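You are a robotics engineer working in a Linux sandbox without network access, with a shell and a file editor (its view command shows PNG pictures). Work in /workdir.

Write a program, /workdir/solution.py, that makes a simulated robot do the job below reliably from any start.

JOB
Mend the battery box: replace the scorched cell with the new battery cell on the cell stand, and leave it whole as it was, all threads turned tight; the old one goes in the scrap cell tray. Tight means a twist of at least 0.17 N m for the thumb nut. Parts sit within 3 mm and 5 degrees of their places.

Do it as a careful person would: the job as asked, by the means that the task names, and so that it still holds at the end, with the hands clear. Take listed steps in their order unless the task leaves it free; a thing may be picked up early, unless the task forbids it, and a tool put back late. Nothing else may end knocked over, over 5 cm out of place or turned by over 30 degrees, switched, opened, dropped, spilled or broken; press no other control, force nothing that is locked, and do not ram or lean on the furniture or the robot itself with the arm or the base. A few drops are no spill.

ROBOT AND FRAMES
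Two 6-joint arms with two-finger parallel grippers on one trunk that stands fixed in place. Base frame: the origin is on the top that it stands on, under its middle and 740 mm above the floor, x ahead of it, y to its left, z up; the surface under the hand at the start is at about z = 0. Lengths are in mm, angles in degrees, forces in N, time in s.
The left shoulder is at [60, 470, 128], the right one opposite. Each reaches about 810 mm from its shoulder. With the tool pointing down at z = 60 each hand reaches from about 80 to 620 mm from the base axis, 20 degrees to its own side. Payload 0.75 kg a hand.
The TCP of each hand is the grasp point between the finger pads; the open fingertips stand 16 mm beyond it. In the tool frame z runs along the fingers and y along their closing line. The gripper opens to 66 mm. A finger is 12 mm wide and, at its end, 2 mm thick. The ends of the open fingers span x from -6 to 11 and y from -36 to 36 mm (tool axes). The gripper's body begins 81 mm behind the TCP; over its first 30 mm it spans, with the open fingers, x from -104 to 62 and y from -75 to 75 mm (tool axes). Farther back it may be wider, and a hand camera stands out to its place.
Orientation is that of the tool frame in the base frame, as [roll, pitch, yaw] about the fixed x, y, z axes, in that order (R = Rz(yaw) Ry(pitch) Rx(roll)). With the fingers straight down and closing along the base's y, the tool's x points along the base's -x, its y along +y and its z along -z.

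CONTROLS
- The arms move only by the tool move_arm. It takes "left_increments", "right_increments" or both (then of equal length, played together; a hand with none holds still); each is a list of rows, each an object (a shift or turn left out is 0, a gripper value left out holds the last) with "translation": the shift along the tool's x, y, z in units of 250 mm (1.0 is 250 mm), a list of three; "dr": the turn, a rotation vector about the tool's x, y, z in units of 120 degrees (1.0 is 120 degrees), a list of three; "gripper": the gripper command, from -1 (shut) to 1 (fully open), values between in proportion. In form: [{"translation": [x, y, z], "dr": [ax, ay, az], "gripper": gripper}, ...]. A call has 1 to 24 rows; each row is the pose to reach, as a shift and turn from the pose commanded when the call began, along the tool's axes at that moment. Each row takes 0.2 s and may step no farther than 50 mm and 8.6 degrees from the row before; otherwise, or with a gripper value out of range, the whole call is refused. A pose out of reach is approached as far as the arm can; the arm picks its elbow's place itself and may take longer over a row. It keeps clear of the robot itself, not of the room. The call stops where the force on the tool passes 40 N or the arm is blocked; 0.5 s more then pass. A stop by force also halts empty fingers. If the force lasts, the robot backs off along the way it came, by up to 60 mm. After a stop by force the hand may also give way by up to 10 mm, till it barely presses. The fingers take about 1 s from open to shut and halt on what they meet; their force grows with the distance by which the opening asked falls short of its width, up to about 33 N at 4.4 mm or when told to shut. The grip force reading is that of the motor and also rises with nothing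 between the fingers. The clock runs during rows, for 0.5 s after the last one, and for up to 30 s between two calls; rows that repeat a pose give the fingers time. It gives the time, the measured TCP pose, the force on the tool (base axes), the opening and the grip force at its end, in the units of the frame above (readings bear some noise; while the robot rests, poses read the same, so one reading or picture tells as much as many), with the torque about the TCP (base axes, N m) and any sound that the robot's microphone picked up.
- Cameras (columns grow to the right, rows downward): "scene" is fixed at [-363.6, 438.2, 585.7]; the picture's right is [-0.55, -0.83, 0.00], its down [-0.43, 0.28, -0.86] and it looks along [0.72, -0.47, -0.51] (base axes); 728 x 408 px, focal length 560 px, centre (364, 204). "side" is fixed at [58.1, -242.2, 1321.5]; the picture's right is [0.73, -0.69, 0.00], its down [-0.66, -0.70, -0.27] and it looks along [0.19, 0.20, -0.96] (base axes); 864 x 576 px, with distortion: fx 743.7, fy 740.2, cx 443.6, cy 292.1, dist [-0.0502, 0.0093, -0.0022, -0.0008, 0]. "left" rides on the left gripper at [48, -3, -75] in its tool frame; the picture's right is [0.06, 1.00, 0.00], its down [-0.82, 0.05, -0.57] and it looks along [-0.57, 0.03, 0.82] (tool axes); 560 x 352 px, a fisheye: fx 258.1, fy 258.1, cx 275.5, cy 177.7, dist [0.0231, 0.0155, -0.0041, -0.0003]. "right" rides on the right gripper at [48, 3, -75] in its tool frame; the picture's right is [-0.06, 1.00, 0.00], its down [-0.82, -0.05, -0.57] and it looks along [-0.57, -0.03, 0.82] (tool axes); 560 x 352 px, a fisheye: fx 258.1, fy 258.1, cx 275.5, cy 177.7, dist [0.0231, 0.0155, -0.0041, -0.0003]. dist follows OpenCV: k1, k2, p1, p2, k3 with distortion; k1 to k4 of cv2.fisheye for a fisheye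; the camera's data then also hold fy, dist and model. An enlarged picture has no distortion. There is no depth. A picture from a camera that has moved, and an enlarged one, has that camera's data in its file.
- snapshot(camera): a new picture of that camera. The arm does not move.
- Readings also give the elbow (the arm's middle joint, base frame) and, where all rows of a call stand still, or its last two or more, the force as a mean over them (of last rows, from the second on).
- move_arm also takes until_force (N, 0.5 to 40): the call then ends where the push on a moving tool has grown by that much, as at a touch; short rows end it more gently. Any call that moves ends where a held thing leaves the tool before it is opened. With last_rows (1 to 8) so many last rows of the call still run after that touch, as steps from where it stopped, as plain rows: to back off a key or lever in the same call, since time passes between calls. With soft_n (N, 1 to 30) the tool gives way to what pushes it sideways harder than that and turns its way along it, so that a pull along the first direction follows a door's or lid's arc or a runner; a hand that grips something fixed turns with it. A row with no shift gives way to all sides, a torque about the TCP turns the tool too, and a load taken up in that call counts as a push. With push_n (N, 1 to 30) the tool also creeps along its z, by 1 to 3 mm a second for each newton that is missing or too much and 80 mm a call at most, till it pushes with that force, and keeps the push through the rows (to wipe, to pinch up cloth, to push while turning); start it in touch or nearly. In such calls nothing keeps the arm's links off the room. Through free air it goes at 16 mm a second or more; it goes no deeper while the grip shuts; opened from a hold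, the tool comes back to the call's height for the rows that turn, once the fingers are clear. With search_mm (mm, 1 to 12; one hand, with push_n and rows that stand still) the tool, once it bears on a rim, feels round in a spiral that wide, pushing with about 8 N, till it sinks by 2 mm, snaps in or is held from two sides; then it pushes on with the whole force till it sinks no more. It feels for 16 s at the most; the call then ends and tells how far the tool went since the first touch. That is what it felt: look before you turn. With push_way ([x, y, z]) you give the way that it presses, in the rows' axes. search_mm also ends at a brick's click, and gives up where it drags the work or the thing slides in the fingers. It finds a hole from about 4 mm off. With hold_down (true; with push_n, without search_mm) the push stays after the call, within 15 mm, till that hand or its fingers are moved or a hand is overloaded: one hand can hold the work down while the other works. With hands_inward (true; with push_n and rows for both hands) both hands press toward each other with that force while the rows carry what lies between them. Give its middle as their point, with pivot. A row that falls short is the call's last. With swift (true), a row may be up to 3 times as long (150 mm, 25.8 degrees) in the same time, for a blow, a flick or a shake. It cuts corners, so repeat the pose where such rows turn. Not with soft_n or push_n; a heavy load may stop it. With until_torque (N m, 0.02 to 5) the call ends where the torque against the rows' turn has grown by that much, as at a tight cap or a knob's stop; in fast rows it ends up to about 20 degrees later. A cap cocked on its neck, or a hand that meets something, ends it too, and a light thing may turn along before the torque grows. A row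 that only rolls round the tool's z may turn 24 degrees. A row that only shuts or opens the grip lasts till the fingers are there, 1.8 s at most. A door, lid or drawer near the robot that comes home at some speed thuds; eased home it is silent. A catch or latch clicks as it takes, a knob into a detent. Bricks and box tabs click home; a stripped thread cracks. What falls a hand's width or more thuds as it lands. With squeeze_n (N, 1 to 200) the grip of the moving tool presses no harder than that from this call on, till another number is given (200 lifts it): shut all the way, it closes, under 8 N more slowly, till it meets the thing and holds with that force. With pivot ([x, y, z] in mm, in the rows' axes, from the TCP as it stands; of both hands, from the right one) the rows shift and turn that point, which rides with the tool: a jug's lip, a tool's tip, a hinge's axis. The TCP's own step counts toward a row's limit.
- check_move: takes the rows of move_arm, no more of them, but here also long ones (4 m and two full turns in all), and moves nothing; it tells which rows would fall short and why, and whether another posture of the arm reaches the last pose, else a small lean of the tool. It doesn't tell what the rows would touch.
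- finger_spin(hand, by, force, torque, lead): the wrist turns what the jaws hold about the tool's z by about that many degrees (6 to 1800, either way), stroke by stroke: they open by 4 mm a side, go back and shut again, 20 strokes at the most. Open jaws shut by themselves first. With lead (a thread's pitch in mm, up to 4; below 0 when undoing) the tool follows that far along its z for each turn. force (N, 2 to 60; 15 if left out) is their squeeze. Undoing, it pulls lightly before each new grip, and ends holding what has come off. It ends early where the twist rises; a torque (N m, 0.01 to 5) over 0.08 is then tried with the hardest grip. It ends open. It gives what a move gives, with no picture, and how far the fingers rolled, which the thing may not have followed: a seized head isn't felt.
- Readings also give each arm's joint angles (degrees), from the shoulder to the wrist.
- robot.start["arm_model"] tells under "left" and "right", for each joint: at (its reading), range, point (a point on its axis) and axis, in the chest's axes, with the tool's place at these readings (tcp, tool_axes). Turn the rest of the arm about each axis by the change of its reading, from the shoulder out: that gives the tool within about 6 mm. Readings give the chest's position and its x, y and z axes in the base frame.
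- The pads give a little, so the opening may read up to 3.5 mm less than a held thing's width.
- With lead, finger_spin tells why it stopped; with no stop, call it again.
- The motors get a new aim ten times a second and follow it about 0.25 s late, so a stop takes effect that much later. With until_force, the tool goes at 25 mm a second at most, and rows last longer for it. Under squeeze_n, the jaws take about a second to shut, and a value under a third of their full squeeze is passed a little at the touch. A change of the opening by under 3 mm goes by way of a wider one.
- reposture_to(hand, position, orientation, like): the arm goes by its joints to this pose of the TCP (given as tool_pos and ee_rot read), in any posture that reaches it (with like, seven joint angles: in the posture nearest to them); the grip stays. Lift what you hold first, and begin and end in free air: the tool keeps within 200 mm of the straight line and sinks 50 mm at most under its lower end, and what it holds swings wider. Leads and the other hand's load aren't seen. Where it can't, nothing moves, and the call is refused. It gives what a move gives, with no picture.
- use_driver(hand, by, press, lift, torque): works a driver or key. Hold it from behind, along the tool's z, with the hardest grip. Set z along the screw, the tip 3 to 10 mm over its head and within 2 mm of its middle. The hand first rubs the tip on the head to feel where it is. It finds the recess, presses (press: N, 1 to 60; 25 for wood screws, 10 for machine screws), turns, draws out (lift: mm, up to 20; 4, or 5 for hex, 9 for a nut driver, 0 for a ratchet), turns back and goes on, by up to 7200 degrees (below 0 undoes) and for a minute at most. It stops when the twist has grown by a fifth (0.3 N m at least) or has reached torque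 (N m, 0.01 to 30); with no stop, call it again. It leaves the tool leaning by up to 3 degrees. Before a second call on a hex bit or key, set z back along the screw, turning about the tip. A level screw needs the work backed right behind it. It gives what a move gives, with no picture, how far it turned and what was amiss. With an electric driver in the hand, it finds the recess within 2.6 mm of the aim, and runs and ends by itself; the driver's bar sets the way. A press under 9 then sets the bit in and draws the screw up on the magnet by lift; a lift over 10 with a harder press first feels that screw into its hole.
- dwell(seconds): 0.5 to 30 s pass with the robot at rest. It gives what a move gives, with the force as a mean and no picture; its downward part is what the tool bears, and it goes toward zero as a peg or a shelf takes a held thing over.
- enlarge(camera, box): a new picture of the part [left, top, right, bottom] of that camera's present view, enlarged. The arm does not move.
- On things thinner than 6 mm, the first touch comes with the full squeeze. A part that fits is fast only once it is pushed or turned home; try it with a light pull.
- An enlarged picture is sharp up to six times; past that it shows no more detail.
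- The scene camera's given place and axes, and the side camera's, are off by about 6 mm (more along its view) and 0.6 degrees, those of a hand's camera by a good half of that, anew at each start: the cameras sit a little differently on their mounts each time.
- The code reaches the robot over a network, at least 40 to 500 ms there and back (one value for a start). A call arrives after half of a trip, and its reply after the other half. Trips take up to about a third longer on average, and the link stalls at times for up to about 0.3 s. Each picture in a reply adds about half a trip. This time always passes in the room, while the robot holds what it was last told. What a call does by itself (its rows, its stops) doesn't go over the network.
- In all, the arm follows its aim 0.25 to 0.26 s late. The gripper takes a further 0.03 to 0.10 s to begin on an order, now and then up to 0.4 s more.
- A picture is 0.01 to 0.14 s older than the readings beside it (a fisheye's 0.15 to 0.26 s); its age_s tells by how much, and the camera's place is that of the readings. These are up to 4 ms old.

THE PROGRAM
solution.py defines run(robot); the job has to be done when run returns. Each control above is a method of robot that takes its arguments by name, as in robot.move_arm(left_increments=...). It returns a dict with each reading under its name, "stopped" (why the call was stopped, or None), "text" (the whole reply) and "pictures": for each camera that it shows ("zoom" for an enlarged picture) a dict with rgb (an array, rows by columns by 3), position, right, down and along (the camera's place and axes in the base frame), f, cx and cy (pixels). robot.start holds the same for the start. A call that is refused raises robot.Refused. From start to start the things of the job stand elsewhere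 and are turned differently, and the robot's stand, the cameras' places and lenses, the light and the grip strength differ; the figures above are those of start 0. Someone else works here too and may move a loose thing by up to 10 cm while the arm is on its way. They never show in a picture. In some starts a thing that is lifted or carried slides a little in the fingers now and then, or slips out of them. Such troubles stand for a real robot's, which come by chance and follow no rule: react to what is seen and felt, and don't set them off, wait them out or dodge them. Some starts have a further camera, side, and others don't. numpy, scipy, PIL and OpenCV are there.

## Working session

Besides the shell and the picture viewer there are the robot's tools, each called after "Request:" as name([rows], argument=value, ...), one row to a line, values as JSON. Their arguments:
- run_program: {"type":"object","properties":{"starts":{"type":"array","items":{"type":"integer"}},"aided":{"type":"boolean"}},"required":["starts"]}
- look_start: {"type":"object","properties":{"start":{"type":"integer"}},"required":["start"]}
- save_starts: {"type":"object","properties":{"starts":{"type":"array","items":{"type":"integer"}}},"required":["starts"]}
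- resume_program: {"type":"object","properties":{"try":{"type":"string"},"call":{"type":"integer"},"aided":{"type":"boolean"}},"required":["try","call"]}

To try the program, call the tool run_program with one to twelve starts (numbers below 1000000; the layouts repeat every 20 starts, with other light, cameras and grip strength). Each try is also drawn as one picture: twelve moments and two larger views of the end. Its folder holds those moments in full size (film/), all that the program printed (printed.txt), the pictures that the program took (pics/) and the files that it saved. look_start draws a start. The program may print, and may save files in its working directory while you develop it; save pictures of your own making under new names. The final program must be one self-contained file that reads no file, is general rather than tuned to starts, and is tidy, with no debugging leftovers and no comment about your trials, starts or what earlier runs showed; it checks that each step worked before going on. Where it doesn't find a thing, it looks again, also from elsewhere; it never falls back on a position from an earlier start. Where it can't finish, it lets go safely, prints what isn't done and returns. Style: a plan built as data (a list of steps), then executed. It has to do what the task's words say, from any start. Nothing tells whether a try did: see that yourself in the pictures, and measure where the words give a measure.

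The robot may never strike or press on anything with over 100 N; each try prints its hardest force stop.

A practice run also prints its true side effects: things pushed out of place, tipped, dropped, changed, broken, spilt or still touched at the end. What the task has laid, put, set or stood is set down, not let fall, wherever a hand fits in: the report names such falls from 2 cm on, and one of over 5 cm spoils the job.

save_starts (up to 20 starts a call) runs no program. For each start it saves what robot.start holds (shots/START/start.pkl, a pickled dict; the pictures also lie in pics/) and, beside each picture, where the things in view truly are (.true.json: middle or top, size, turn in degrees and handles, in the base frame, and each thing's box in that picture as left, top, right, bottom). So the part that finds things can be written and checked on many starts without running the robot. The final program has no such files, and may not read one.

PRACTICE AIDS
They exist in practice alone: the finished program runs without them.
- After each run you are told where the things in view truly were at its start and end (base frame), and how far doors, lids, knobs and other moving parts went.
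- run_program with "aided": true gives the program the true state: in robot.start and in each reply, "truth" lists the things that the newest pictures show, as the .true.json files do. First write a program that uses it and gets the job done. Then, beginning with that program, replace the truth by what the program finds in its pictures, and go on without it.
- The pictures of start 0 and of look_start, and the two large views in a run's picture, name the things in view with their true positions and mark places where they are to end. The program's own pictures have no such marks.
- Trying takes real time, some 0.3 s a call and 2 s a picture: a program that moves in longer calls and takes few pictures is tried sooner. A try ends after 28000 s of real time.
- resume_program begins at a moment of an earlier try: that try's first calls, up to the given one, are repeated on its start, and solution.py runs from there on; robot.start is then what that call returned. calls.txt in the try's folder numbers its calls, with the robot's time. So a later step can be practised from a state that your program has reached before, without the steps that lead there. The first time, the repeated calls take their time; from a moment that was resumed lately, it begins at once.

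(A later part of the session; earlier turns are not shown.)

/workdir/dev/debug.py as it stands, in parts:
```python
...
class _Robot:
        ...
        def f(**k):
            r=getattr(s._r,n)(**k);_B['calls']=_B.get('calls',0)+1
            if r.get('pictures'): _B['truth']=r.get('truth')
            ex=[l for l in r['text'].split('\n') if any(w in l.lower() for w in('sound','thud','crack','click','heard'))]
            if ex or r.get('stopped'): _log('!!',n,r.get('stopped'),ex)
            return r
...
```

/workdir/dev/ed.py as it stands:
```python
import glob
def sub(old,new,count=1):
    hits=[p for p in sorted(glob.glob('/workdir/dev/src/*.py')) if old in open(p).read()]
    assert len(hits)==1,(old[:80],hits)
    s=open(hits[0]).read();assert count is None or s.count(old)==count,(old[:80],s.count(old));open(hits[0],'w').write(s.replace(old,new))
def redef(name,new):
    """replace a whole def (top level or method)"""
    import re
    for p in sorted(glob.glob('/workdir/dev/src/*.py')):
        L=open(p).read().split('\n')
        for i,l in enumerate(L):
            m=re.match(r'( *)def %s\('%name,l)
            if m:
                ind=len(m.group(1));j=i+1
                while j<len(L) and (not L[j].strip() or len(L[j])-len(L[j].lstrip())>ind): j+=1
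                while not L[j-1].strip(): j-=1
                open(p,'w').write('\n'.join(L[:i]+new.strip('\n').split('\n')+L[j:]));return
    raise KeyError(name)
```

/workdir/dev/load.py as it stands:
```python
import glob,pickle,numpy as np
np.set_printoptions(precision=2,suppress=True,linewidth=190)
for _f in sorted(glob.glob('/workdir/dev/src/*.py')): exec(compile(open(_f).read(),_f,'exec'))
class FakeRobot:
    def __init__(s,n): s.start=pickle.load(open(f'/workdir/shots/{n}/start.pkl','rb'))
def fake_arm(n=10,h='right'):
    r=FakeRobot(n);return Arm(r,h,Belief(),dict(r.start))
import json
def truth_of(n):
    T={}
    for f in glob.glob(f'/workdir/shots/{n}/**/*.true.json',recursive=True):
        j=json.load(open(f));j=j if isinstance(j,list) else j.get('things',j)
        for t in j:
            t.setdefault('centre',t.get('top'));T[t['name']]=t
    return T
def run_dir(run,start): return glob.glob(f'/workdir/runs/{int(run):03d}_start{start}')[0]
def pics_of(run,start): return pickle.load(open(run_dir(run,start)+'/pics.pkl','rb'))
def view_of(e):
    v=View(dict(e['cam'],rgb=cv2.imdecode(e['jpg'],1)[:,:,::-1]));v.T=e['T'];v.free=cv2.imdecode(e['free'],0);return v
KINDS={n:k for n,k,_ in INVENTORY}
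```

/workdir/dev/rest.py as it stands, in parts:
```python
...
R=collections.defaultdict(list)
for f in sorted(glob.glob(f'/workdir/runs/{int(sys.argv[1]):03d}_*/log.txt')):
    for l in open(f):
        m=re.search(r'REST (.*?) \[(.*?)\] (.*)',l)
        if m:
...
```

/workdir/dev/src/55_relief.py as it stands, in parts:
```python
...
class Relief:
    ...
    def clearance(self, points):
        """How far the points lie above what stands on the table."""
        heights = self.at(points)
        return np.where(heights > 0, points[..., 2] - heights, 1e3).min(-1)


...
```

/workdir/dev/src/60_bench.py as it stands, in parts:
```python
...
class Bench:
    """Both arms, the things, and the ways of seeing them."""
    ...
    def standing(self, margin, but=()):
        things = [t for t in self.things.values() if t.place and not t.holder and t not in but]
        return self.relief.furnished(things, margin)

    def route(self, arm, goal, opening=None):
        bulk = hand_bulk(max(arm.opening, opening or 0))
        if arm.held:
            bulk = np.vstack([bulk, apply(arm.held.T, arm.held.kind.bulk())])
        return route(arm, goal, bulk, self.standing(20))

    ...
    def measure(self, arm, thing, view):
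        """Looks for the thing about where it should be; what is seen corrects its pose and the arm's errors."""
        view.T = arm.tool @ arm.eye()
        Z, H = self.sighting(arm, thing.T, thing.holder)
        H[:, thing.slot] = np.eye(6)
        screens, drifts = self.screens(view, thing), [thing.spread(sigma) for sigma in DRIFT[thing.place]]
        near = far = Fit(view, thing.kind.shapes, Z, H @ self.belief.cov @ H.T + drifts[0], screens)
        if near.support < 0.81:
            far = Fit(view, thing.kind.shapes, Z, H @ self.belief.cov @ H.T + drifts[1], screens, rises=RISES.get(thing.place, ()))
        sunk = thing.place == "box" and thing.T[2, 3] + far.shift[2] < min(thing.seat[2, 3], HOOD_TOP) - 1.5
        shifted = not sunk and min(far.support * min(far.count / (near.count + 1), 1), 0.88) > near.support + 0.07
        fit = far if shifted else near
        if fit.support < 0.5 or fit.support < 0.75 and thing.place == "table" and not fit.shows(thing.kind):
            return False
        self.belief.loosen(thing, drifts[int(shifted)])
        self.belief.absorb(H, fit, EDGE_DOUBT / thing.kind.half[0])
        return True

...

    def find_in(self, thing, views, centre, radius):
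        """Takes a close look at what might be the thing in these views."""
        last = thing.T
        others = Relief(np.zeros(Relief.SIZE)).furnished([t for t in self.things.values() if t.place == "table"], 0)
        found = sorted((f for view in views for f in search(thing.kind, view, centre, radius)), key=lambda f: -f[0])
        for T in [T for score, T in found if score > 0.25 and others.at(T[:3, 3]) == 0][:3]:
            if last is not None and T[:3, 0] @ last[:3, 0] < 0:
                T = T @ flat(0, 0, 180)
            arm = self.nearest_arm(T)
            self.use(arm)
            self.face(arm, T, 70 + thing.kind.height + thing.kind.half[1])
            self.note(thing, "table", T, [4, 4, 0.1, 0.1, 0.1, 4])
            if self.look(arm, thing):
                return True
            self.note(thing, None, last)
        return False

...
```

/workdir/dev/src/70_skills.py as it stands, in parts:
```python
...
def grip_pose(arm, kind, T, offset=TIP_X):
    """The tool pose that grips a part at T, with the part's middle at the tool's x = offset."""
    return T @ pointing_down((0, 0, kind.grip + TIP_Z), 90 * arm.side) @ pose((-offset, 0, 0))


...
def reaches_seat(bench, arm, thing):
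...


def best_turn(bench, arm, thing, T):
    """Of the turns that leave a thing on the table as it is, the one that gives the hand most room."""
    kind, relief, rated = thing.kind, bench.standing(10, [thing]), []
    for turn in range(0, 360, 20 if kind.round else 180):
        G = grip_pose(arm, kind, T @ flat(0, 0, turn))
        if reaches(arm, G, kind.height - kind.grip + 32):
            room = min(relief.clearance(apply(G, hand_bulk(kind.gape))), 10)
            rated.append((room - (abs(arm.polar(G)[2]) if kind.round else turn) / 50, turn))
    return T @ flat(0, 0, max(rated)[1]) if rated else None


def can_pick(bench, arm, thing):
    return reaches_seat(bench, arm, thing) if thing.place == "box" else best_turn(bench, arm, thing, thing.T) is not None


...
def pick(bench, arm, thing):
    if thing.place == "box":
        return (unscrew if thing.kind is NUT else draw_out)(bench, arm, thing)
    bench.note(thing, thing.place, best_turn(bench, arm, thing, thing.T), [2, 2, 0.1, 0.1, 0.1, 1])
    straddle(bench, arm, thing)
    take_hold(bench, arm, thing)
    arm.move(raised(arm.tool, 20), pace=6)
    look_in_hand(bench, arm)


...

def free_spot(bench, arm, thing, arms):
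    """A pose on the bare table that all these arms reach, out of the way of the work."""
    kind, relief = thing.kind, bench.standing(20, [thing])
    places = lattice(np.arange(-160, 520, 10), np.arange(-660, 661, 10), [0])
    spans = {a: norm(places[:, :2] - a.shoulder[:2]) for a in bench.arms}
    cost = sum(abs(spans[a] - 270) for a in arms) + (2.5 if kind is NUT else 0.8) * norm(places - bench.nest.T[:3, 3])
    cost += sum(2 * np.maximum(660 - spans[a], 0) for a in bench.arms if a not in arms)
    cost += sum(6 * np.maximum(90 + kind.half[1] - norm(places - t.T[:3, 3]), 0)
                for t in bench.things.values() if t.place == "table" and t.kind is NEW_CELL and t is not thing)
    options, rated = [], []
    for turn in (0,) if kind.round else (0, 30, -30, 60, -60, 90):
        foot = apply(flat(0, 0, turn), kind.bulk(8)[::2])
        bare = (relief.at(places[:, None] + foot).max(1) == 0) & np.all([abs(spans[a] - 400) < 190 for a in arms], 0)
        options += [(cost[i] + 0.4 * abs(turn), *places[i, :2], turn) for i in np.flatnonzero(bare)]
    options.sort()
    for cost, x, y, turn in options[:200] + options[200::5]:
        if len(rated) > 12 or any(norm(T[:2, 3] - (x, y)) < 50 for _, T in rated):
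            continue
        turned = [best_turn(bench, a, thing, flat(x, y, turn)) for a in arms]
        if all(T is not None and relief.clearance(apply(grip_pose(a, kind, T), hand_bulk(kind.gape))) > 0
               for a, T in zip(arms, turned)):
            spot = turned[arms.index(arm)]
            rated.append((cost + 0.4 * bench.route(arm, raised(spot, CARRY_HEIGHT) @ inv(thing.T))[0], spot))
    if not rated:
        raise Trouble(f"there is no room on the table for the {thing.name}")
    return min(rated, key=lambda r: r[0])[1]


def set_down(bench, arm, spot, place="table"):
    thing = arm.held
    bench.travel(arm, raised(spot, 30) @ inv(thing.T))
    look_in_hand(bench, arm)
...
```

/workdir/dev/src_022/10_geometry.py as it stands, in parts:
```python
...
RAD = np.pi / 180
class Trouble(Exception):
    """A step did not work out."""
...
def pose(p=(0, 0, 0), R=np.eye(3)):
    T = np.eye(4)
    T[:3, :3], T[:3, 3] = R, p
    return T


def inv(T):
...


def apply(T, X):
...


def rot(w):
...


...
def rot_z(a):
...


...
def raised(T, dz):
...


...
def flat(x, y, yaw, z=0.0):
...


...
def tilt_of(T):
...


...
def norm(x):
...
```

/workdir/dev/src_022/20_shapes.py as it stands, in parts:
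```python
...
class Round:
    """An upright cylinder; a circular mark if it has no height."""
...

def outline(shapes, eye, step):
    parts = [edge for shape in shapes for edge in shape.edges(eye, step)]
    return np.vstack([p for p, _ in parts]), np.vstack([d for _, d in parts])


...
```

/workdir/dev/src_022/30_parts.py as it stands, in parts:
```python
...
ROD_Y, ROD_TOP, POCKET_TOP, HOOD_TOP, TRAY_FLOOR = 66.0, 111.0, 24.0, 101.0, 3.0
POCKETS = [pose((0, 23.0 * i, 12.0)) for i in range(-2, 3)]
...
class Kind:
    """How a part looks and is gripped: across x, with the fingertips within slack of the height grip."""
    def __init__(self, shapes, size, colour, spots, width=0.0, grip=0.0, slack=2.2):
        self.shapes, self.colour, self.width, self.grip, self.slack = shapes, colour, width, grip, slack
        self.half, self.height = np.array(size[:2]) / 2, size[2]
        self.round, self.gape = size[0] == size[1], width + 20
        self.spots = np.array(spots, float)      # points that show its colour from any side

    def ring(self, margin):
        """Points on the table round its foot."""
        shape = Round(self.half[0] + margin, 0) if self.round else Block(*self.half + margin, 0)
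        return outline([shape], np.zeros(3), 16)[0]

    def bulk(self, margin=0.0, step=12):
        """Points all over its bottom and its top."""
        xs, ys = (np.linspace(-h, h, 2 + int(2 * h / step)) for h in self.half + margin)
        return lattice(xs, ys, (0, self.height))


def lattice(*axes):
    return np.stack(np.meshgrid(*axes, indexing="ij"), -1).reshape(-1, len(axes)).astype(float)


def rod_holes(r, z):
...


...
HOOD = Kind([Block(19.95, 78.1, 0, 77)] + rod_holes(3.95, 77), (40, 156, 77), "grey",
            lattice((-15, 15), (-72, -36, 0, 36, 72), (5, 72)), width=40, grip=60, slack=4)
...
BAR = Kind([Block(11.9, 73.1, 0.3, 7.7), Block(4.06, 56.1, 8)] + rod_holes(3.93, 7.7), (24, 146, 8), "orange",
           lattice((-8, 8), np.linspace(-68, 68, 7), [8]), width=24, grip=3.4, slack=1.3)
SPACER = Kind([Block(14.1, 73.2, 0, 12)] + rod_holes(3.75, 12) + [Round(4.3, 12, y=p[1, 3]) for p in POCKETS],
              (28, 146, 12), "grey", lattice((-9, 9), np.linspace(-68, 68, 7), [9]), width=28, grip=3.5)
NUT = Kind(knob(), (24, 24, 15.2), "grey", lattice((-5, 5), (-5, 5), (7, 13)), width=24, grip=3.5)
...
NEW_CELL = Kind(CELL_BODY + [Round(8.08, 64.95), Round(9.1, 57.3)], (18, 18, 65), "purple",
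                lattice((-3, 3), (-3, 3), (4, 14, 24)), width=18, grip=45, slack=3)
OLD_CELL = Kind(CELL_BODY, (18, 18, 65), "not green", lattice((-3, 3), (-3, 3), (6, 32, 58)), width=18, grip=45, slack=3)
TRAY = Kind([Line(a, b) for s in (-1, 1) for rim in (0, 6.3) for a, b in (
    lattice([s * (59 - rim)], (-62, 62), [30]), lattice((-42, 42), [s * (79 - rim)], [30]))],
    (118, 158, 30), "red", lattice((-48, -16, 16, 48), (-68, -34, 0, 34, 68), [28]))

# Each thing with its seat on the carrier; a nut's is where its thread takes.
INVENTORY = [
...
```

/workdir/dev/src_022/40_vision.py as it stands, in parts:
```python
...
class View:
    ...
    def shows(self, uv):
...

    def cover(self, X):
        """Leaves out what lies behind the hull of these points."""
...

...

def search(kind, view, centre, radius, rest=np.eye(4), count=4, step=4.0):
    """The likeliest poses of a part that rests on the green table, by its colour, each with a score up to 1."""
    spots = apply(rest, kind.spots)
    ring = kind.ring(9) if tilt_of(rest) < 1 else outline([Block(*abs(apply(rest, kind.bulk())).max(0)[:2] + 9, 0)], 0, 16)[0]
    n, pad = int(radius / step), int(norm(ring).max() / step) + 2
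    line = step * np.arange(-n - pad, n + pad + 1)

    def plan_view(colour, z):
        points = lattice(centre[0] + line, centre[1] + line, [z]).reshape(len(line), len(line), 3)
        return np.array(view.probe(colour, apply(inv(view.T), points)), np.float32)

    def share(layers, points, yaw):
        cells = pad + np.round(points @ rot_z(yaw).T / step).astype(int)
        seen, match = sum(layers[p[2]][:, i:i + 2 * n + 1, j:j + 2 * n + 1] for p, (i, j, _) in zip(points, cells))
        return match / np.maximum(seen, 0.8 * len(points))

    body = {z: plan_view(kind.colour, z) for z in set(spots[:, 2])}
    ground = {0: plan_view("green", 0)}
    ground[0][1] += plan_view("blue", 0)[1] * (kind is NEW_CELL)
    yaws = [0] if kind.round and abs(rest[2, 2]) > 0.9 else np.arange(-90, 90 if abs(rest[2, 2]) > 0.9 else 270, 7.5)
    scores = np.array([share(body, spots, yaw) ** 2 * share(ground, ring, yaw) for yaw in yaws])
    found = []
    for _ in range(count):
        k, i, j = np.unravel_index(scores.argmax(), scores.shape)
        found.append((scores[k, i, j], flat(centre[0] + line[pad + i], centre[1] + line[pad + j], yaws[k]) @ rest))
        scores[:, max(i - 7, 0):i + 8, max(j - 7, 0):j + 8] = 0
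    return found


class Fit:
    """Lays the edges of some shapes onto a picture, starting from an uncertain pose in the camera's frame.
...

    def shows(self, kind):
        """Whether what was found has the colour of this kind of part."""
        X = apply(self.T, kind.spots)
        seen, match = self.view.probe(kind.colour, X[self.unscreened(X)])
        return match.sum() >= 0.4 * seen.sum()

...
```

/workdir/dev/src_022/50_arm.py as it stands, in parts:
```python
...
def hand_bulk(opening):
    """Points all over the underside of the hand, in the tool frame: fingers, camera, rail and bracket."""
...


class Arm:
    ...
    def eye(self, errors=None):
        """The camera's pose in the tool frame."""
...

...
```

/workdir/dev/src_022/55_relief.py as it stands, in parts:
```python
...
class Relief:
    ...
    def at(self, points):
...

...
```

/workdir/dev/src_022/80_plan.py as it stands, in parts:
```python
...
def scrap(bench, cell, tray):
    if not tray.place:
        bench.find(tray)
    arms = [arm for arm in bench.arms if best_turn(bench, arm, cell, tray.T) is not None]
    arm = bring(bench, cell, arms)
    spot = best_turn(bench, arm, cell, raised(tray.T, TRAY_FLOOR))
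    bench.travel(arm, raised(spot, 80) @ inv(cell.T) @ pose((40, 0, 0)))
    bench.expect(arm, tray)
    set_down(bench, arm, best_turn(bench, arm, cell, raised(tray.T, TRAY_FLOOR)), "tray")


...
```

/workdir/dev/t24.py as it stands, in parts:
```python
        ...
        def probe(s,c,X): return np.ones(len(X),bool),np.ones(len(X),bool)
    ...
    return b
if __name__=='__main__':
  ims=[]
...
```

View /workdir/v/a.png

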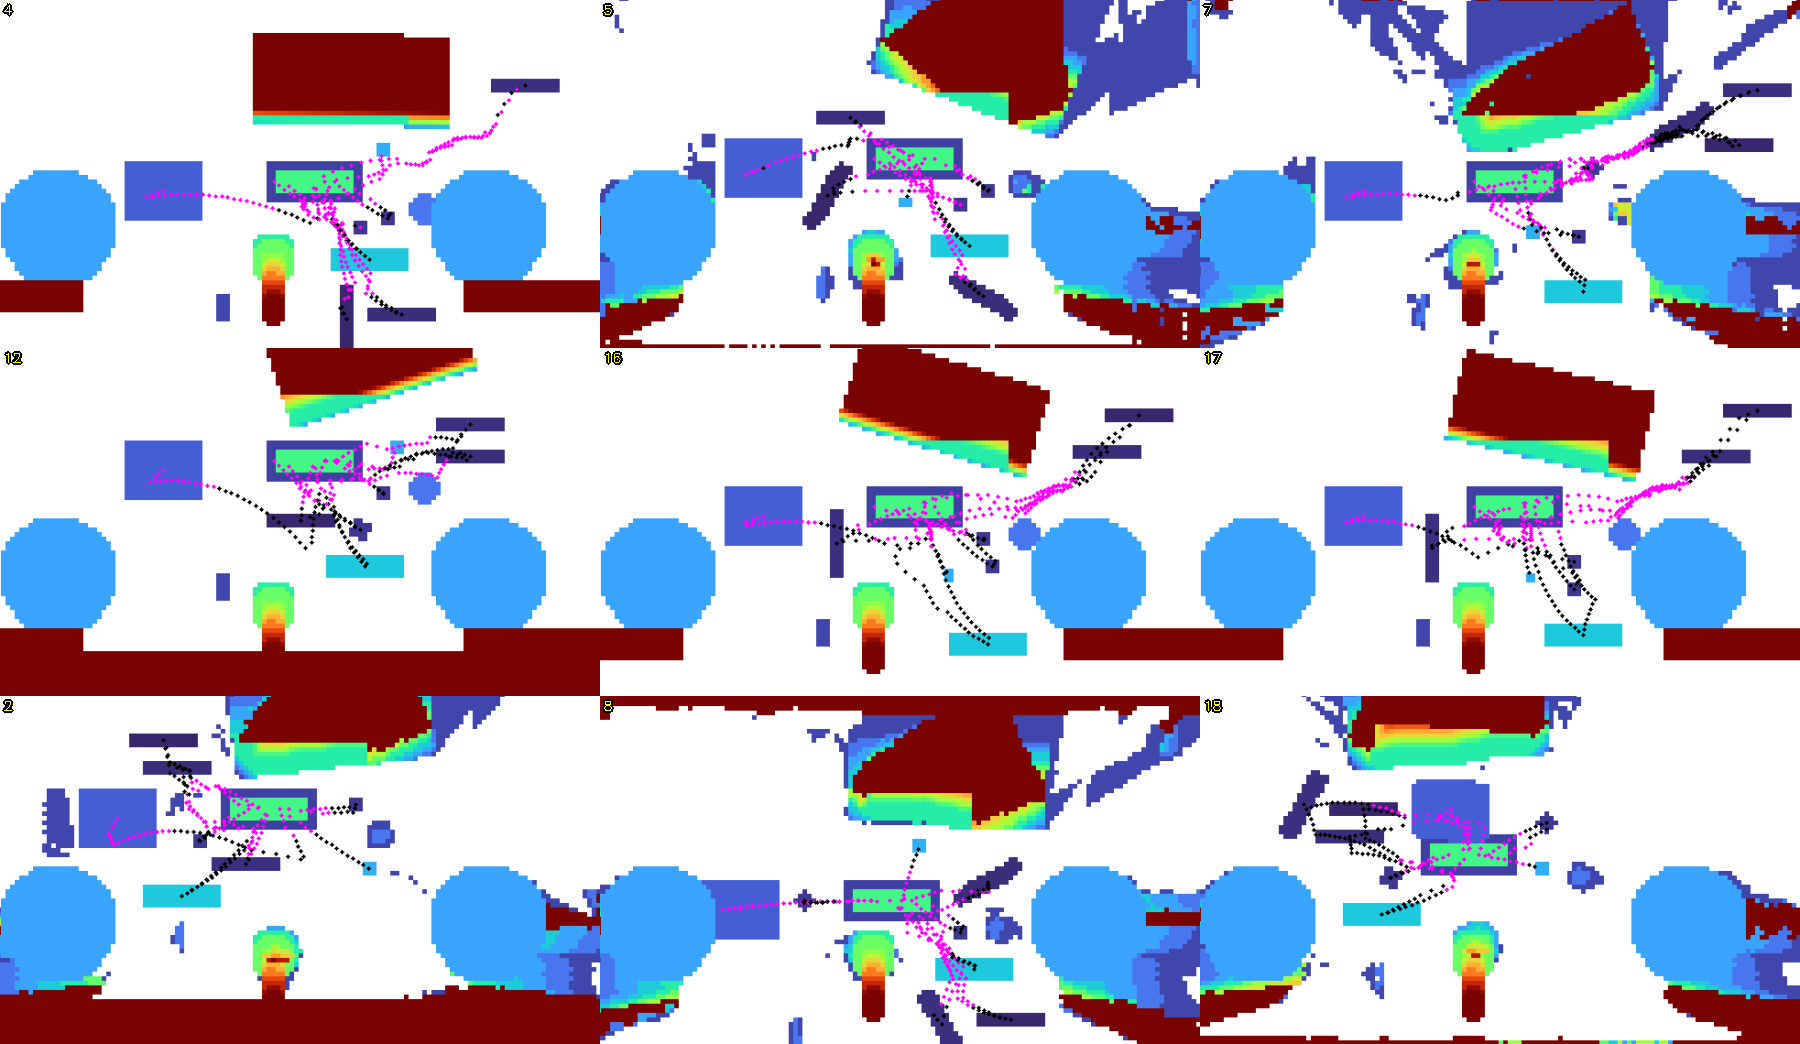

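```bash
cd /workdir/dev && cat > /tmp/e.py <<'EOF'
from ed import *
redef("free_spot",'''
def free_spot(bench, arm, thing, arms):
    """A pose on the bare table that all these arms reach, near the box but out of the way of the work."""
    kind, snug, wide = thing.kind, bench.standing(10), bench.standing(20)
    places = lattice(np.arange(-160, 520, 10), np.arange(-660, 661, 10), [0])
    spans = {a: norm(places[:, :2] - a.shoulder[:2]) for a in bench.arms}
    cost = {NUT: 2, HOOD: 0.2}.get(kind, 0.8) * norm(places - bench.nest.T[:3, 3])
    cost += sum(0.5 * abs(spans[a] - 280) + np.maximum(spans[a] - 480, 0) for a in arms)
    cost += sum(np.maximum(640 - spans[a], 0) for a in bench.arms if a not in arms)
    cost += sum(6 * np.maximum(70 + kind.half[1] - norm(places - t.T[:3, 3]), 0)
                for t in bench.things.values() if t.place == "table" and t.kind is NEW_CELL)
    options, rated = [], []
    for turn in (0,) if kind.round else (0, 30, -30, 60, -60, 90):
        foot = apply(flat(0, 0, turn), kind.bulk(12)[::2])
        bare = (snug.at(places[:, None] + foot).max(1) == 0) & np.all([abs(spans[a] - 400) < 190 for a in arms], 0)
        options += [(cost[i] + 0.4 * abs(turn), *places[i, :2], turn) for i in np.flatnonzero(bare)]
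    options.sort()
    for cost, x, y, turn in options[:200] + options[200::5]:
        if len(rated) > 12 or any(norm(T[:2, 3] - (x, y)) < 50 for _, T in rated):
            continue
        turned = [best_turn(a, kind, flat(x, y, turn), snug) for a in arms]
        if any(T is None for T in turned):
            continue
        hands = np.vstack([apply(grip_pose(a, kind, T), hand_bulk(kind.gape)) for a, T in zip(arms, turned)])
        if snug.clearance(hands) > 0 and wide.clearance(hands) > -20:
            spot = turned[arms.index(arm)]
            rated.append((cost + 0.3 * bench.route(arm, raised(spot, CARRY_HEIGHT) @ inv(thing.T))[0], spot))
    if not rated:
        raise Trouble(f"there is no room on the table for the {thing.name}")
    return min(rated, key=lambda r: r[0])[1]
''')
sub("""def best_turn(bench, arm, thing, T):""","""def best_turn(arm, kind, T, relief):""")
sub("""    kind, relief, rated = thing.kind, bench.standing(10, [thing]), []
""","""    rated = []
""")
sub("""    return reaches_seat(bench, arm, thing) if thing.place == "box" else best_turn(bench, arm, thing, thing.T) is not None
""","""    if thing.place == "box":
        return reaches_seat(bench, arm, thing)
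    return best_turn(arm, thing.kind, thing.T, bench.relief) is not None
""")
sub("best_turn(bench, arm, thing, thing.T), [2","best_turn(arm, thing.kind, thing.T, bench.standing(10, [thing])), [2")
sub("best_turn(bench, arm, cell, tray.T) is","best_turn(arm, cell.kind, tray.T, bench.relief) is")
sub("best_turn(bench, arm, cell, raised(tray.T, TRAY_FLOOR))","best_turn(arm, cell.kind, raised(tray.T, TRAY_FLOOR), bench.standing(10))",2)
EOF
PYTHONPATH=. python3 /tmp/e.py; time python3 dry.py 4,5,7,12,16,17,2,8,0 2>&1 | tail -40
```

```text
  high spacer 213 [ 172. -108.] [ 320. -537.]
  high spacer 213 [ 339. -527.] [ 111. -121.]
4 True t 1353 846 111 len 4870 cpu 34
put back the spacer: the right hand does not reach [ 90. 127.  58.]
5 False t 658 411 53 len 2311 cpu 28
7 True t 1338 846 111 len 4606 cpu 27
12 True t 1304 840 111 len 3972 cpu 21
  high board 193 [ 219. -107.] [ 410. -527.]
  high bar 213 [ 218. -112.] [ 290. -487.]
  high spacer 239 [ 219. -109.] [ 350. -517.]
  high spacer 213 [ 326. -500.] [ 161. -121.]
  high bar 213 [ 281. -475.] [ 168. -121.]
  high board 193 [ 398. -510.] [ 168. -121.]
16 True t 1391 856 111 len 6191 cpu 34
  high bar 214 [ 219. -111.] [ 300. -517.]
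  high spacer 250 [ 213. -118.] [ 450. -577.]
  high spacer 245 [ 439. -557.] [ 161. -121.]
  high bar 213 [ 306. -505.] [ 168. -121.]
17 True t 1367 849 111 len 5714 cpu 32
2 True t 1361 848 111 len 3761 cpu 27
8 True t 1314 818 106 len 3835 cpu 25
0 True t 1313 840 111 len 3820 cpu 24
real	4m17.655s
user	4m19.659s
sys	0m0.567s
```

View /workdir/v/a.png

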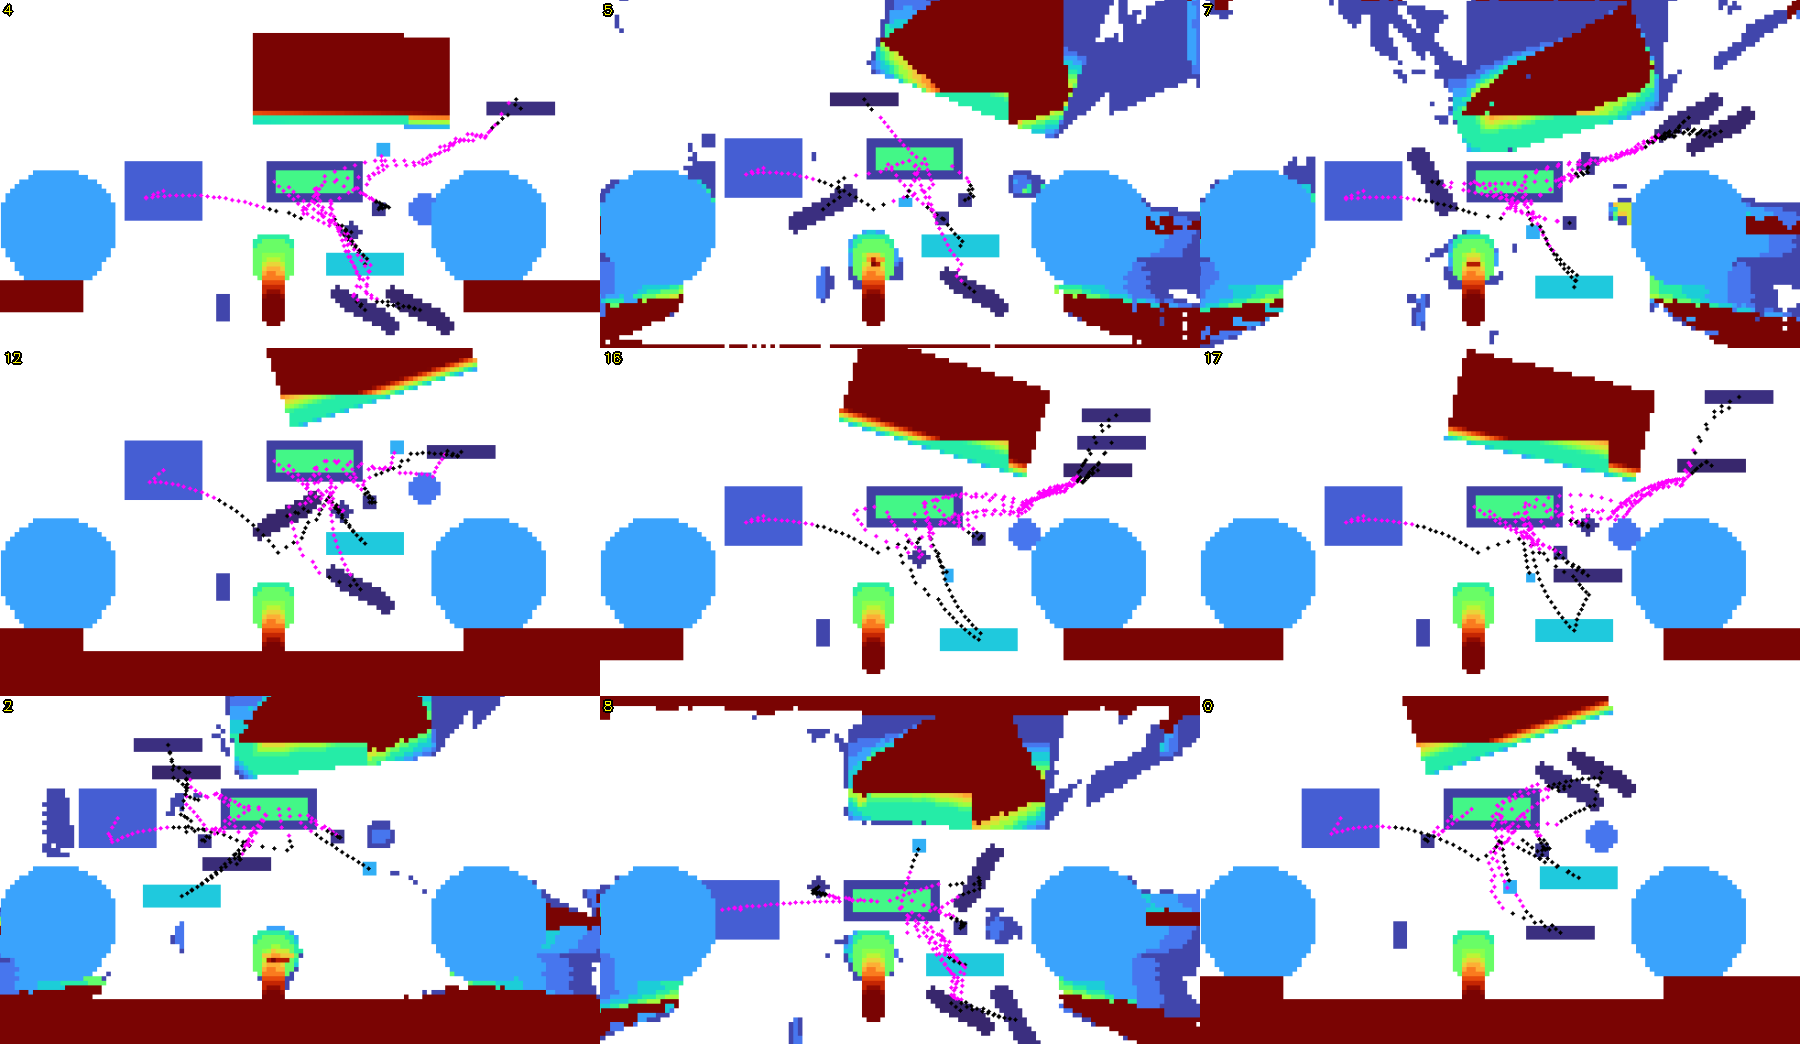

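```bash
cd /workdir/dev && cat > /tmp/e.py <<'EOF'
from ed import *
sub("""        if len(rated) > 12 or any(""","""        if len(rated) > 30 or any(total < cost + 150 or """)
sub("norm(T[:2, 3] - (x, y)) < 50 for _, T in rated)","norm(T[:2, 3] - (x, y)) < 50 for total, T in rated)")
sub("abs(spans[a] - 400) < 190","abs(spans[a] - 385) < 175")
sub('''def outline(shapes, eye, step):''','''class Turned:
    """A shape in the pose T."""

    def __init__(self, shape, T):
        self.shape, self.solid, self.T = shape, shape.solid, T

    def edges(self, eye, step):
        return [(apply(self.T, P), D @ self.T[:3, :3].T) for P, D in self.shape.edges(apply(inv(self.T), eye), step)]

    def span(self, eye, D, shrink):
        return self.shape.span(apply(inv(self.T), eye), D @ self.T[:3, :3], shrink)


def outline(shapes, eye, step):''')
sub("""        self.spots = np.array(spots, float)      # points that show its colour from any side
""","""        self.spots = np.array(spots, float)      # points that show its colour from any side
        self.lean, self.upright, self.frame, self.lies = 0.0, self, np.eye(4), [self]

    def may_tip(self, angle, marks=(), colour=None, spots=None, lean=0.0, **grip):
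        \"\"\"Adds the way in which it lies when tipped about x. It is gripped so with the hand leaning.\"\"\"
        corners = apply(pose(R=rot((angle, 0, 0))), self.bulk())
        frame = pose((0, -corners[:, 1].mean(), -corners[:, 2].min()), rot((angle, 0, 0)))
        tipped = Kind([Turned(shape, frame) for shape in [*self.shapes, *marks]], np.ptp(corners, axis=0).round(1),
                      colour or self.colour, apply(frame, self.spots if spots is None else spots), self.width, **grip)
        tipped.lean, tipped.upright, tipped.frame, tipped.lies = lean, self, frame, self.lies
        self.lies.append(tipped)

    def rests(self):
        \"\"\"How it may rest: flat or, if it is a long plate, with an end or a side on something.\"\"\"
        tilts = [(0, 0)] + [(9, 0), (20, 0), (0, 20)] * int(self.half[1] > 5 * self.height and self is self.upright)
        return [pose((0, 0, self.half[::-1] @ np.sin(RAD * np.array(t))), rot((*t, 0))) for t in tilts]
""")
sub('''# Each thing with its seat''','''NUT.may_tip(90, colour="not green", lean=-35, grip=6)
NUT.may_tip(180, [Round(3.3, 0)], "not green", lean=-35, grip=3.5, slack=1.5)
NEW_CELL.may_tip(90, spots=lattice((-3, 3), [3], (2, 4, 6, 20, 36, 52)), lean=-25, grip=4, slack=1.8)
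OLD_CELL.may_tip(90, grip=3, slack=1.8)
BAR.may_tip(180, [Round(2.5, 0.3, y=p[1, 3]) for p in POCKETS])
SPACER.may_tip(180, rod_holes(3.75, 0) + [Round(9.8, 0, y=p[1, 3]) for p in POCKETS])

# Each thing with its seat''')
redef("search",'''
def search(kind, view, centre, radius, rest=np.eye(4), count=4, step=4.0):
    """The likeliest poses of a part that rests on the green table, by its colour, each with a score up to 1."""
    spots, ring = apply(rest, kind.spots).round(), kind.ring(9)
    n, pad = int(radius / step), int(norm(ring).max() / step) + 2
    line = step * np.arange(-n - pad, n + pad + 1)

    def plan_view(colour, z):
        points = lattice(centre[0] + line, centre[1] + line, [z]).reshape(len(line), len(line), 3)
        return np.array(view.probe(colour, apply(inv(view.T), points)), np.float32)

    def share(layers, points, yaw, least_seen):
        cells = pad + np.round(points @ rot_z(yaw).T / step).astype(int)
        seen, match = sum(layers[p[2]][:, i:i + 2 * n + 1, j:j + 2 * n + 1] for p, (i, j, _) in zip(points, cells))
        return match / np.maximum(seen, least_seen * len(points))

    body = {z: plan_view(kind.colour, z) for z in set(spots[:, 2])}
    ground = {0: plan_view("green", 0)}
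    ground[0][1] += plan_view("blue", 0)[1] * (kind is NEW_CELL)
    yaws = [0] if kind.round else np.arange(-90, 90 if kind is kind.upright and not rest[2, 3] else 270, 7.5)
    scores = np.array([share(body, spots, yaw, 0.8) * share(ground, ring, yaw, 0.6) for yaw in yaws])
    found = []
    for _ in range(count):
        k, i, j = np.unravel_index(scores.argmax(), scores.shape)
        found.append((scores[k, i, j], flat(centre[0] + line[pad + i], centre[1] + line[pad + j], yaws[k]) @ rest))
        scores[np.arange(k - 3, k + 4) % len(yaws), max(i - 4, 0):i + 5, max(j - 4, 0):j + 5] = 0
    return found
''')
redef("shows",'''XX''') if 0 else None
sub('''    def shows(self, kind):
        """Whether what was found has the colour of this kind of part."""''','''    def likeness(self, kind):
        """How much of what was found has the colour of this kind of part."""''')
sub("return match.sum() >= 0.4 * seen.sum()","return (match.sum() + 0.5) / (seen.sum() + 1)")
sub("and not fit.shows(thing.kind)","and fit.likeness(thing.kind) < 0.4")
sub('''    def find_in(self, thing''','''    def candidates(self, thing, view, centre, radius):
        """What in this view might be the thing, lying any way: merit, kind and pose, the best first."""
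        for other in self.things.values():
            if other.place in ("table", "fixed", "box") and other.kind is not TRAY:
                X = apply(inv(view.T) @ other.T, other.kind.bulk(-3, 200))
                if X[:, 2].min() > 10:
                    view.cover(X)
        found, screens = [], self.screens(view, thing)
        for kind in thing.kind.lies:
            for rest in kind.rests():
                cov = np.diag(np.square([4, 5, 6, 4, 8, 5] if rest[2, 3] else [4, 4, 3, 1, 1, 5 + 100 / kind.half[1]]))
                for score, T in search(kind, view, centre, radius, rest, count=6):
                    if score > 0.3:
                        fit = Fit(view, kind.shapes, inv(view.T) @ T, cov, screens)
                        merit = fit.support * (0.5 + 0.5 * min(fit.likeness(kind) / 0.85, 1)) - 0.04 * (rest[2, 3] > 0)
                        found.append((merit, kind, view.T @ fit.T, score, fit))
        return sorted(found, key=lambda f: -f[0])

    def find_in(self, thing''')
EOF
PYTHONPATH=. python3 /tmp/e.py; cat > t30.py <<'EOF'
# offline test of candidates() on the drop pictures
from load import *
import sys,re,time
RUN=sys.argv[1];b=Bench(FakeRobot(0))
def cases(run,starts=None):
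  for d in sorted(glob.glob(f'/workdir/runs/{int(run):03d}_*')):
    st=d.split('start')[1]
    if starts and st not in starts: continue
    P=pics_of(run,st);rest={}
    for l in open(d+'/log.txt'):
        m=re.search(r'REST (.*?) \[(.*?)\] (.*)',l)
        if m: rest[m[1]]=(np.array(m[2].split(),float),eval(m[3]))
    for i,e in enumerate(P):
        if e['tag'][:4] not in('lost','near'): continue
        nm=e['tag'][5:];last,t=rest[nm]
        if not t or t['centre'][2]>100: continue
        for n,(T,pl) in e['things'].items():
            th=b.things[n];th.T,th.place,th.kind=T,pl,KINDS[n]
            if not pl and n in rest and n!=nm and rest[n][1]:
                r=rest[n][1];th.place='table';th.T=flat(*(np.array(r['centre'])+e['off'])[:2],r['yaw']+90)
                if 'cell' in n: th.kind=th.kind.lies[1]
        yield st,i,e,nm,last,t,np.array(t['centre'])+e['off']
if __name__=='__main__':
  for st,i,e,nm,last,t,c in cases(RUN):
    mode='fish' if e['cam'].get('model')=='fisheye' else e['tag'][:4]
    if mode not in sys.argv[2] or not any(k in nm for k in sys.argv[3].split(',')): continue
    v=view_of(e);vis=v.probe('green',apply(inv(v.T),c[None]))[0][0];t0=time.time()
    F=b.candidates(b.things[nm],v,*((c[:2]+3,24) if mode=='near' else (last[:2],170)))
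    d=[norm(f[2][:2,3]-c[:2]) for f in F];good=[f for f,x in zip(F,d) if x<14];bad=[f for f,x in zip(F,d) if x>30]
    D=lambda f:'%.2f(s%.2f c%.2f) L%d t%d'%(f[0],f[4].support,f[3],f[1].lies.index(f[1]),tilt_of(f[2]))
    alt=[f for f in good if f[1] is not good[0][1]]
    print(st,i,mode,nm[-6:],'t%d'%t['tilt'],'' if vis else 'HID','|',D(good[0]) if good else '--','alt %.2f'%alt[0][0] if alt else '','| bad','%.2f'%bad[0][0] if bad else '--',flush=True)
EOF
time python3 t30.py 23 near nut,hood,board,bar,spacer,cell | sort -k4,5
```

```text
124 75 near bar t0  | 0.94(s0.94 c0.80) L0 t0 alt 0.71 | bad --
128 77 near bar t0  | 0.45(s0.94 c0.34) L0 t1  | bad --
129 76 near bar t0  | 0.99(s0.99 c1.00) L0 t0 alt 0.79 | bad --
132 79 near bar t0  | 0.99(s0.99 c0.55) L0 t0 alt 0.68 | bad --
137 77 near bar t0  | 0.99(s0.99 c1.00) L0 t0 alt 0.79 | bad 0.44
126 76 near bar t12  | --  | bad --
120 78 near bar t164  | 0.81(s0.81 c0.97) L1 t3 alt 0.67 | bad --
121 77 near bar t180  | 0.55(s0.73 c0.44) L1 t0 alt 0.45 | bad --
139 78 near bar t180  | 0.79(s0.79 c1.00) L1 t4 alt 0.72 | bad 0.13
138 88 near bar t24  | 0.82(s0.86 c0.32) L0 t10  | bad --
122 77 near bar t90  | 0.49(s0.69 c0.52) L0 t22  | bad --
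123 75 near bar t90  | 0.43(s0.54 c0.35) L0 t1 alt 0.32 | bad --
120 71 near board t0  | 0.93(s0.93 c0.83) L0 t0  | bad 0.10
121 70 near board t0  | 0.92(s0.92 c0.75) L0 t0  | bad 0.18
122 70 near board t0  | 0.91(s0.91 c0.92) L0 t0  | bad 0.24
126 69 near board t0  | 0.87(s0.87 c1.00) L0 t0  | bad --
128 70 near board t0  | 0.83(s0.83 c1.00) L0 t0  | bad 0.03
132 72 near board t0  | 0.85(s0.85 c0.88) L0 t0  | bad 0.44
137 70 near board t0  | 0.86(s0.86 c1.00) L0 t0  | bad 0.26
139 71 near board t0  | 0.83(s0.83 c1.00) L0 t0  | bad 0.10
138 81 near board t16  | 0.89(s0.93 c0.66) L0 t15  | bad 0.16
123 68 near board t180  | --  | bad --
124 68 near board t180  | 0.04(s0.11 c0.42) L0 t25  | bad 0.19
129 69 near board t20  | 0.72(s0.76 c0.63) L0 t20  | bad 0.31
120 94 near d cell t90  | 0.81(s0.81 c1.00) L1 t0 alt 0.24 | bad 0.20
122 93 near d cell t90  | 0.84(s0.84 c1.00) L1 t0 alt 0.16 | bad --
123 91 near d cell t103  | 0.66(s0.66 c0.82) L1 t0  | bad --
124 91 near d cell t90  | 0.91(s0.91 c0.86) L1 t0  | bad --
126 92 near d cell t90  | 0.83(s0.83 c1.00) L1 t0  | bad --
128 93 near d cell t0  | 0.79(s0.80 c0.61) L0 t0 alt 0.58 | bad 0.38
129 92 near d cell t90  | 0.86(s0.86 c1.00) L1 t0 alt 0.24 | bad --
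132 95 near d cell t90  | 0.82(s0.82 c1.00) L1 t0  | bad --
137 93 near d cell t90  | 0.93(s0.93 c1.00) L1 t0  | bad --
138 115 near d cell t90  | 0.88(s0.88 c1.00) L1 t0 alt 0.18 | bad 0.19
139 93 near d cell t90  | 0.83(s0.83 c0.73) L1 t1 alt 0.40 | bad --
120 49 near ft nut t90  | 0.84(s0.84 c1.00) L1 t0 alt 0.52 | bad --
121 48 near ft nut t180  | 0.83(s0.83 c1.00) L2 t0 alt 0.62 | bad --
122 48 near ft nut t90  | 0.88(s0.88 c1.00) L1 t0 alt 0.42 | bad --
123 46 near ft nut t180  | 0.90(s0.90 c1.00) L2 t0 alt 0.57 | bad --
124 46 near ft nut t0  | 0.86(s0.86 c0.38) L0 t0 alt 0.52 | bad --
126 47 near ft nut t90  | 0.85(s0.85 c1.00) L1 t0 alt 0.43 | bad --
128 48 near ft nut t50  | 0.51(s0.51 c0.38) L0 t0 alt 0.42 | bad --
129 47 near ft nut t90  | 0.75(s0.75 c1.00) L1 t0 alt 0.40 | bad --
120 64 near hood t0  | 0.97(s0.97 c0.54) L0 t0  | bad 0.12
128 63 near hood t0  | 0.99(s0.99 c0.48) L0 t0  | bad 0.77
132 65 near hood t0  | 0.81(s0.81 c0.38) L0 t0  | bad 0.10
137 63 near hood t0  | 0.96(s0.96 c0.58) L0 t0  | bad --
139 64 near hood t0  | 0.92(s0.92 c0.48) L0 t0  | bad 0.37
124 61 near hood t109  | --  | bad 0.55
121 63 near hood t125  | 0.13(s0.13 c0.33) L0 t0  | bad --
123 61 near hood t77  | --  | bad --
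126 62 near hood t78  | 0.17(s0.18 c0.44) L0 t0  | bad 0.14
122 63 near hood t90  | 0.14(s0.16 c0.37) L0 t0  | bad 0.19
129 62 near hood t90  | 0.62(s0.62 c0.43) L0 t1  | bad --
138 74 near hood t90  | --  | bad 0.09
120 57 near ht nut t180  | 0.89(s0.89 c1.00) L2 t0 alt 0.59 | bad --
121 56 near ht nut t180  | 0.85(s0.85 c1.00) L2 t0 alt 0.66 | bad --
122 56 near ht nut t0  | 0.78(s0.78 c1.00) L0 t0 alt 0.47 | bad --
123 54 near ht nut t0  | 0.93(s0.93 c0.41) L0 t0 alt 0.53 | bad 0.21
124 54 near ht nut t0  | 0.27(s0.27 c0.62) L1 t0  | bad 0.68
126 55 near ht nut t180  | 0.88(s0.88 c0.41) L2 t0 alt 0.77 | bad --
128 56 near ht nut t180  | 0.87(s0.87 c1.00) L2 t0 alt 0.64 | bad --
129 55 near ht nut t90  | 0.45(s0.57 c0.31) L1 t0 alt 0.28 | bad --
137 56 near ht nut t0  | 0.86(s0.86 c1.00) L0 t0 alt 0.48 | bad --
138 67 near ht nut t180  | 0.79(s0.79 c1.00) L2 t0 alt 0.51 | bad 0.32
139 57 near ht nut t90  | 0.86(s0.86 c1.00) L1 t1 alt 0.37 | bad --
121 84 near spacer t0  | 0.93(s0.93 c1.00) L0 t0 alt 0.53 | bad 0.10
123 82 near spacer t0  | 0.98(s0.98 c0.96) L0 t0 alt 0.54 | bad 0.12
129 83 near spacer t0  | 0.97(s0.97 c1.00) L0 t0 alt 0.54 | bad --
137 84 near spacer t0  | 0.93(s0.93 c0.75) L0 t0 alt 0.55 | bad 0.16
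122 84 near spacer t167  | 0.69(s0.73 c0.95) L0 t12 alt 0.51 | bad 0.19
138 95 near spacer t171  | 0.75(s0.79 c0.94) L0 t9 alt 0.69 | bad 0.13
126 83 near spacer t180  | 0.77(s0.77 c1.00) L0 t0 alt 0.77 | bad 0.13
128 84 near spacer t180  | 0.69(s0.73 c0.88) L0 t1 alt 0.66 | bad --
120 85 near spacer t20  | 0.87(s0.91 c0.94) L0 t19 alt 0.33 | bad --
132 86 near spacer t58  | 0.35(s0.40 c0.54) L0 t11  | bad 0.52
124 82 near spacer t7  | 0.93(s0.93 c1.00) L0 t6 alt 0.54 | bad 0.07
120 101 near w cell t0  | 0.75(s0.80 c0.42) L0 t0  | bad --
122 100 near w cell t90  | 0.95(s0.95 c1.00) L1 t0 alt 0.15 | bad --
124 98 near w cell t90  | 0.71(s0.77 c0.83) L1 t0 alt 0.33 | bad --
126 99 near w cell t90  | 0.66(s0.83 c1.00) L1 t0 alt 0.15 | bad 0.15
128 100 near w cell t90  | 0.68(s0.68 c0.82) L1 t0 alt 0.29 | bad --
129 99 near w cell t90  | 0.82(s0.82 c1.00) L1 t0 alt 0.21 | bad --
132 102 near w cell t90  | 0.98(s0.98 c1.00) L1 t0  | bad --
138 122 near w cell t90  | 0.90(s0.90 c0.86) L1 t0 alt 0.18 | bad 0.21
139 100 near w cell t90  | 0.89(s0.89 c0.93) L1 t0 alt 0.19 | bad --
real	4m47.912s
user	7m59.560s
sys	0m24.596s
```

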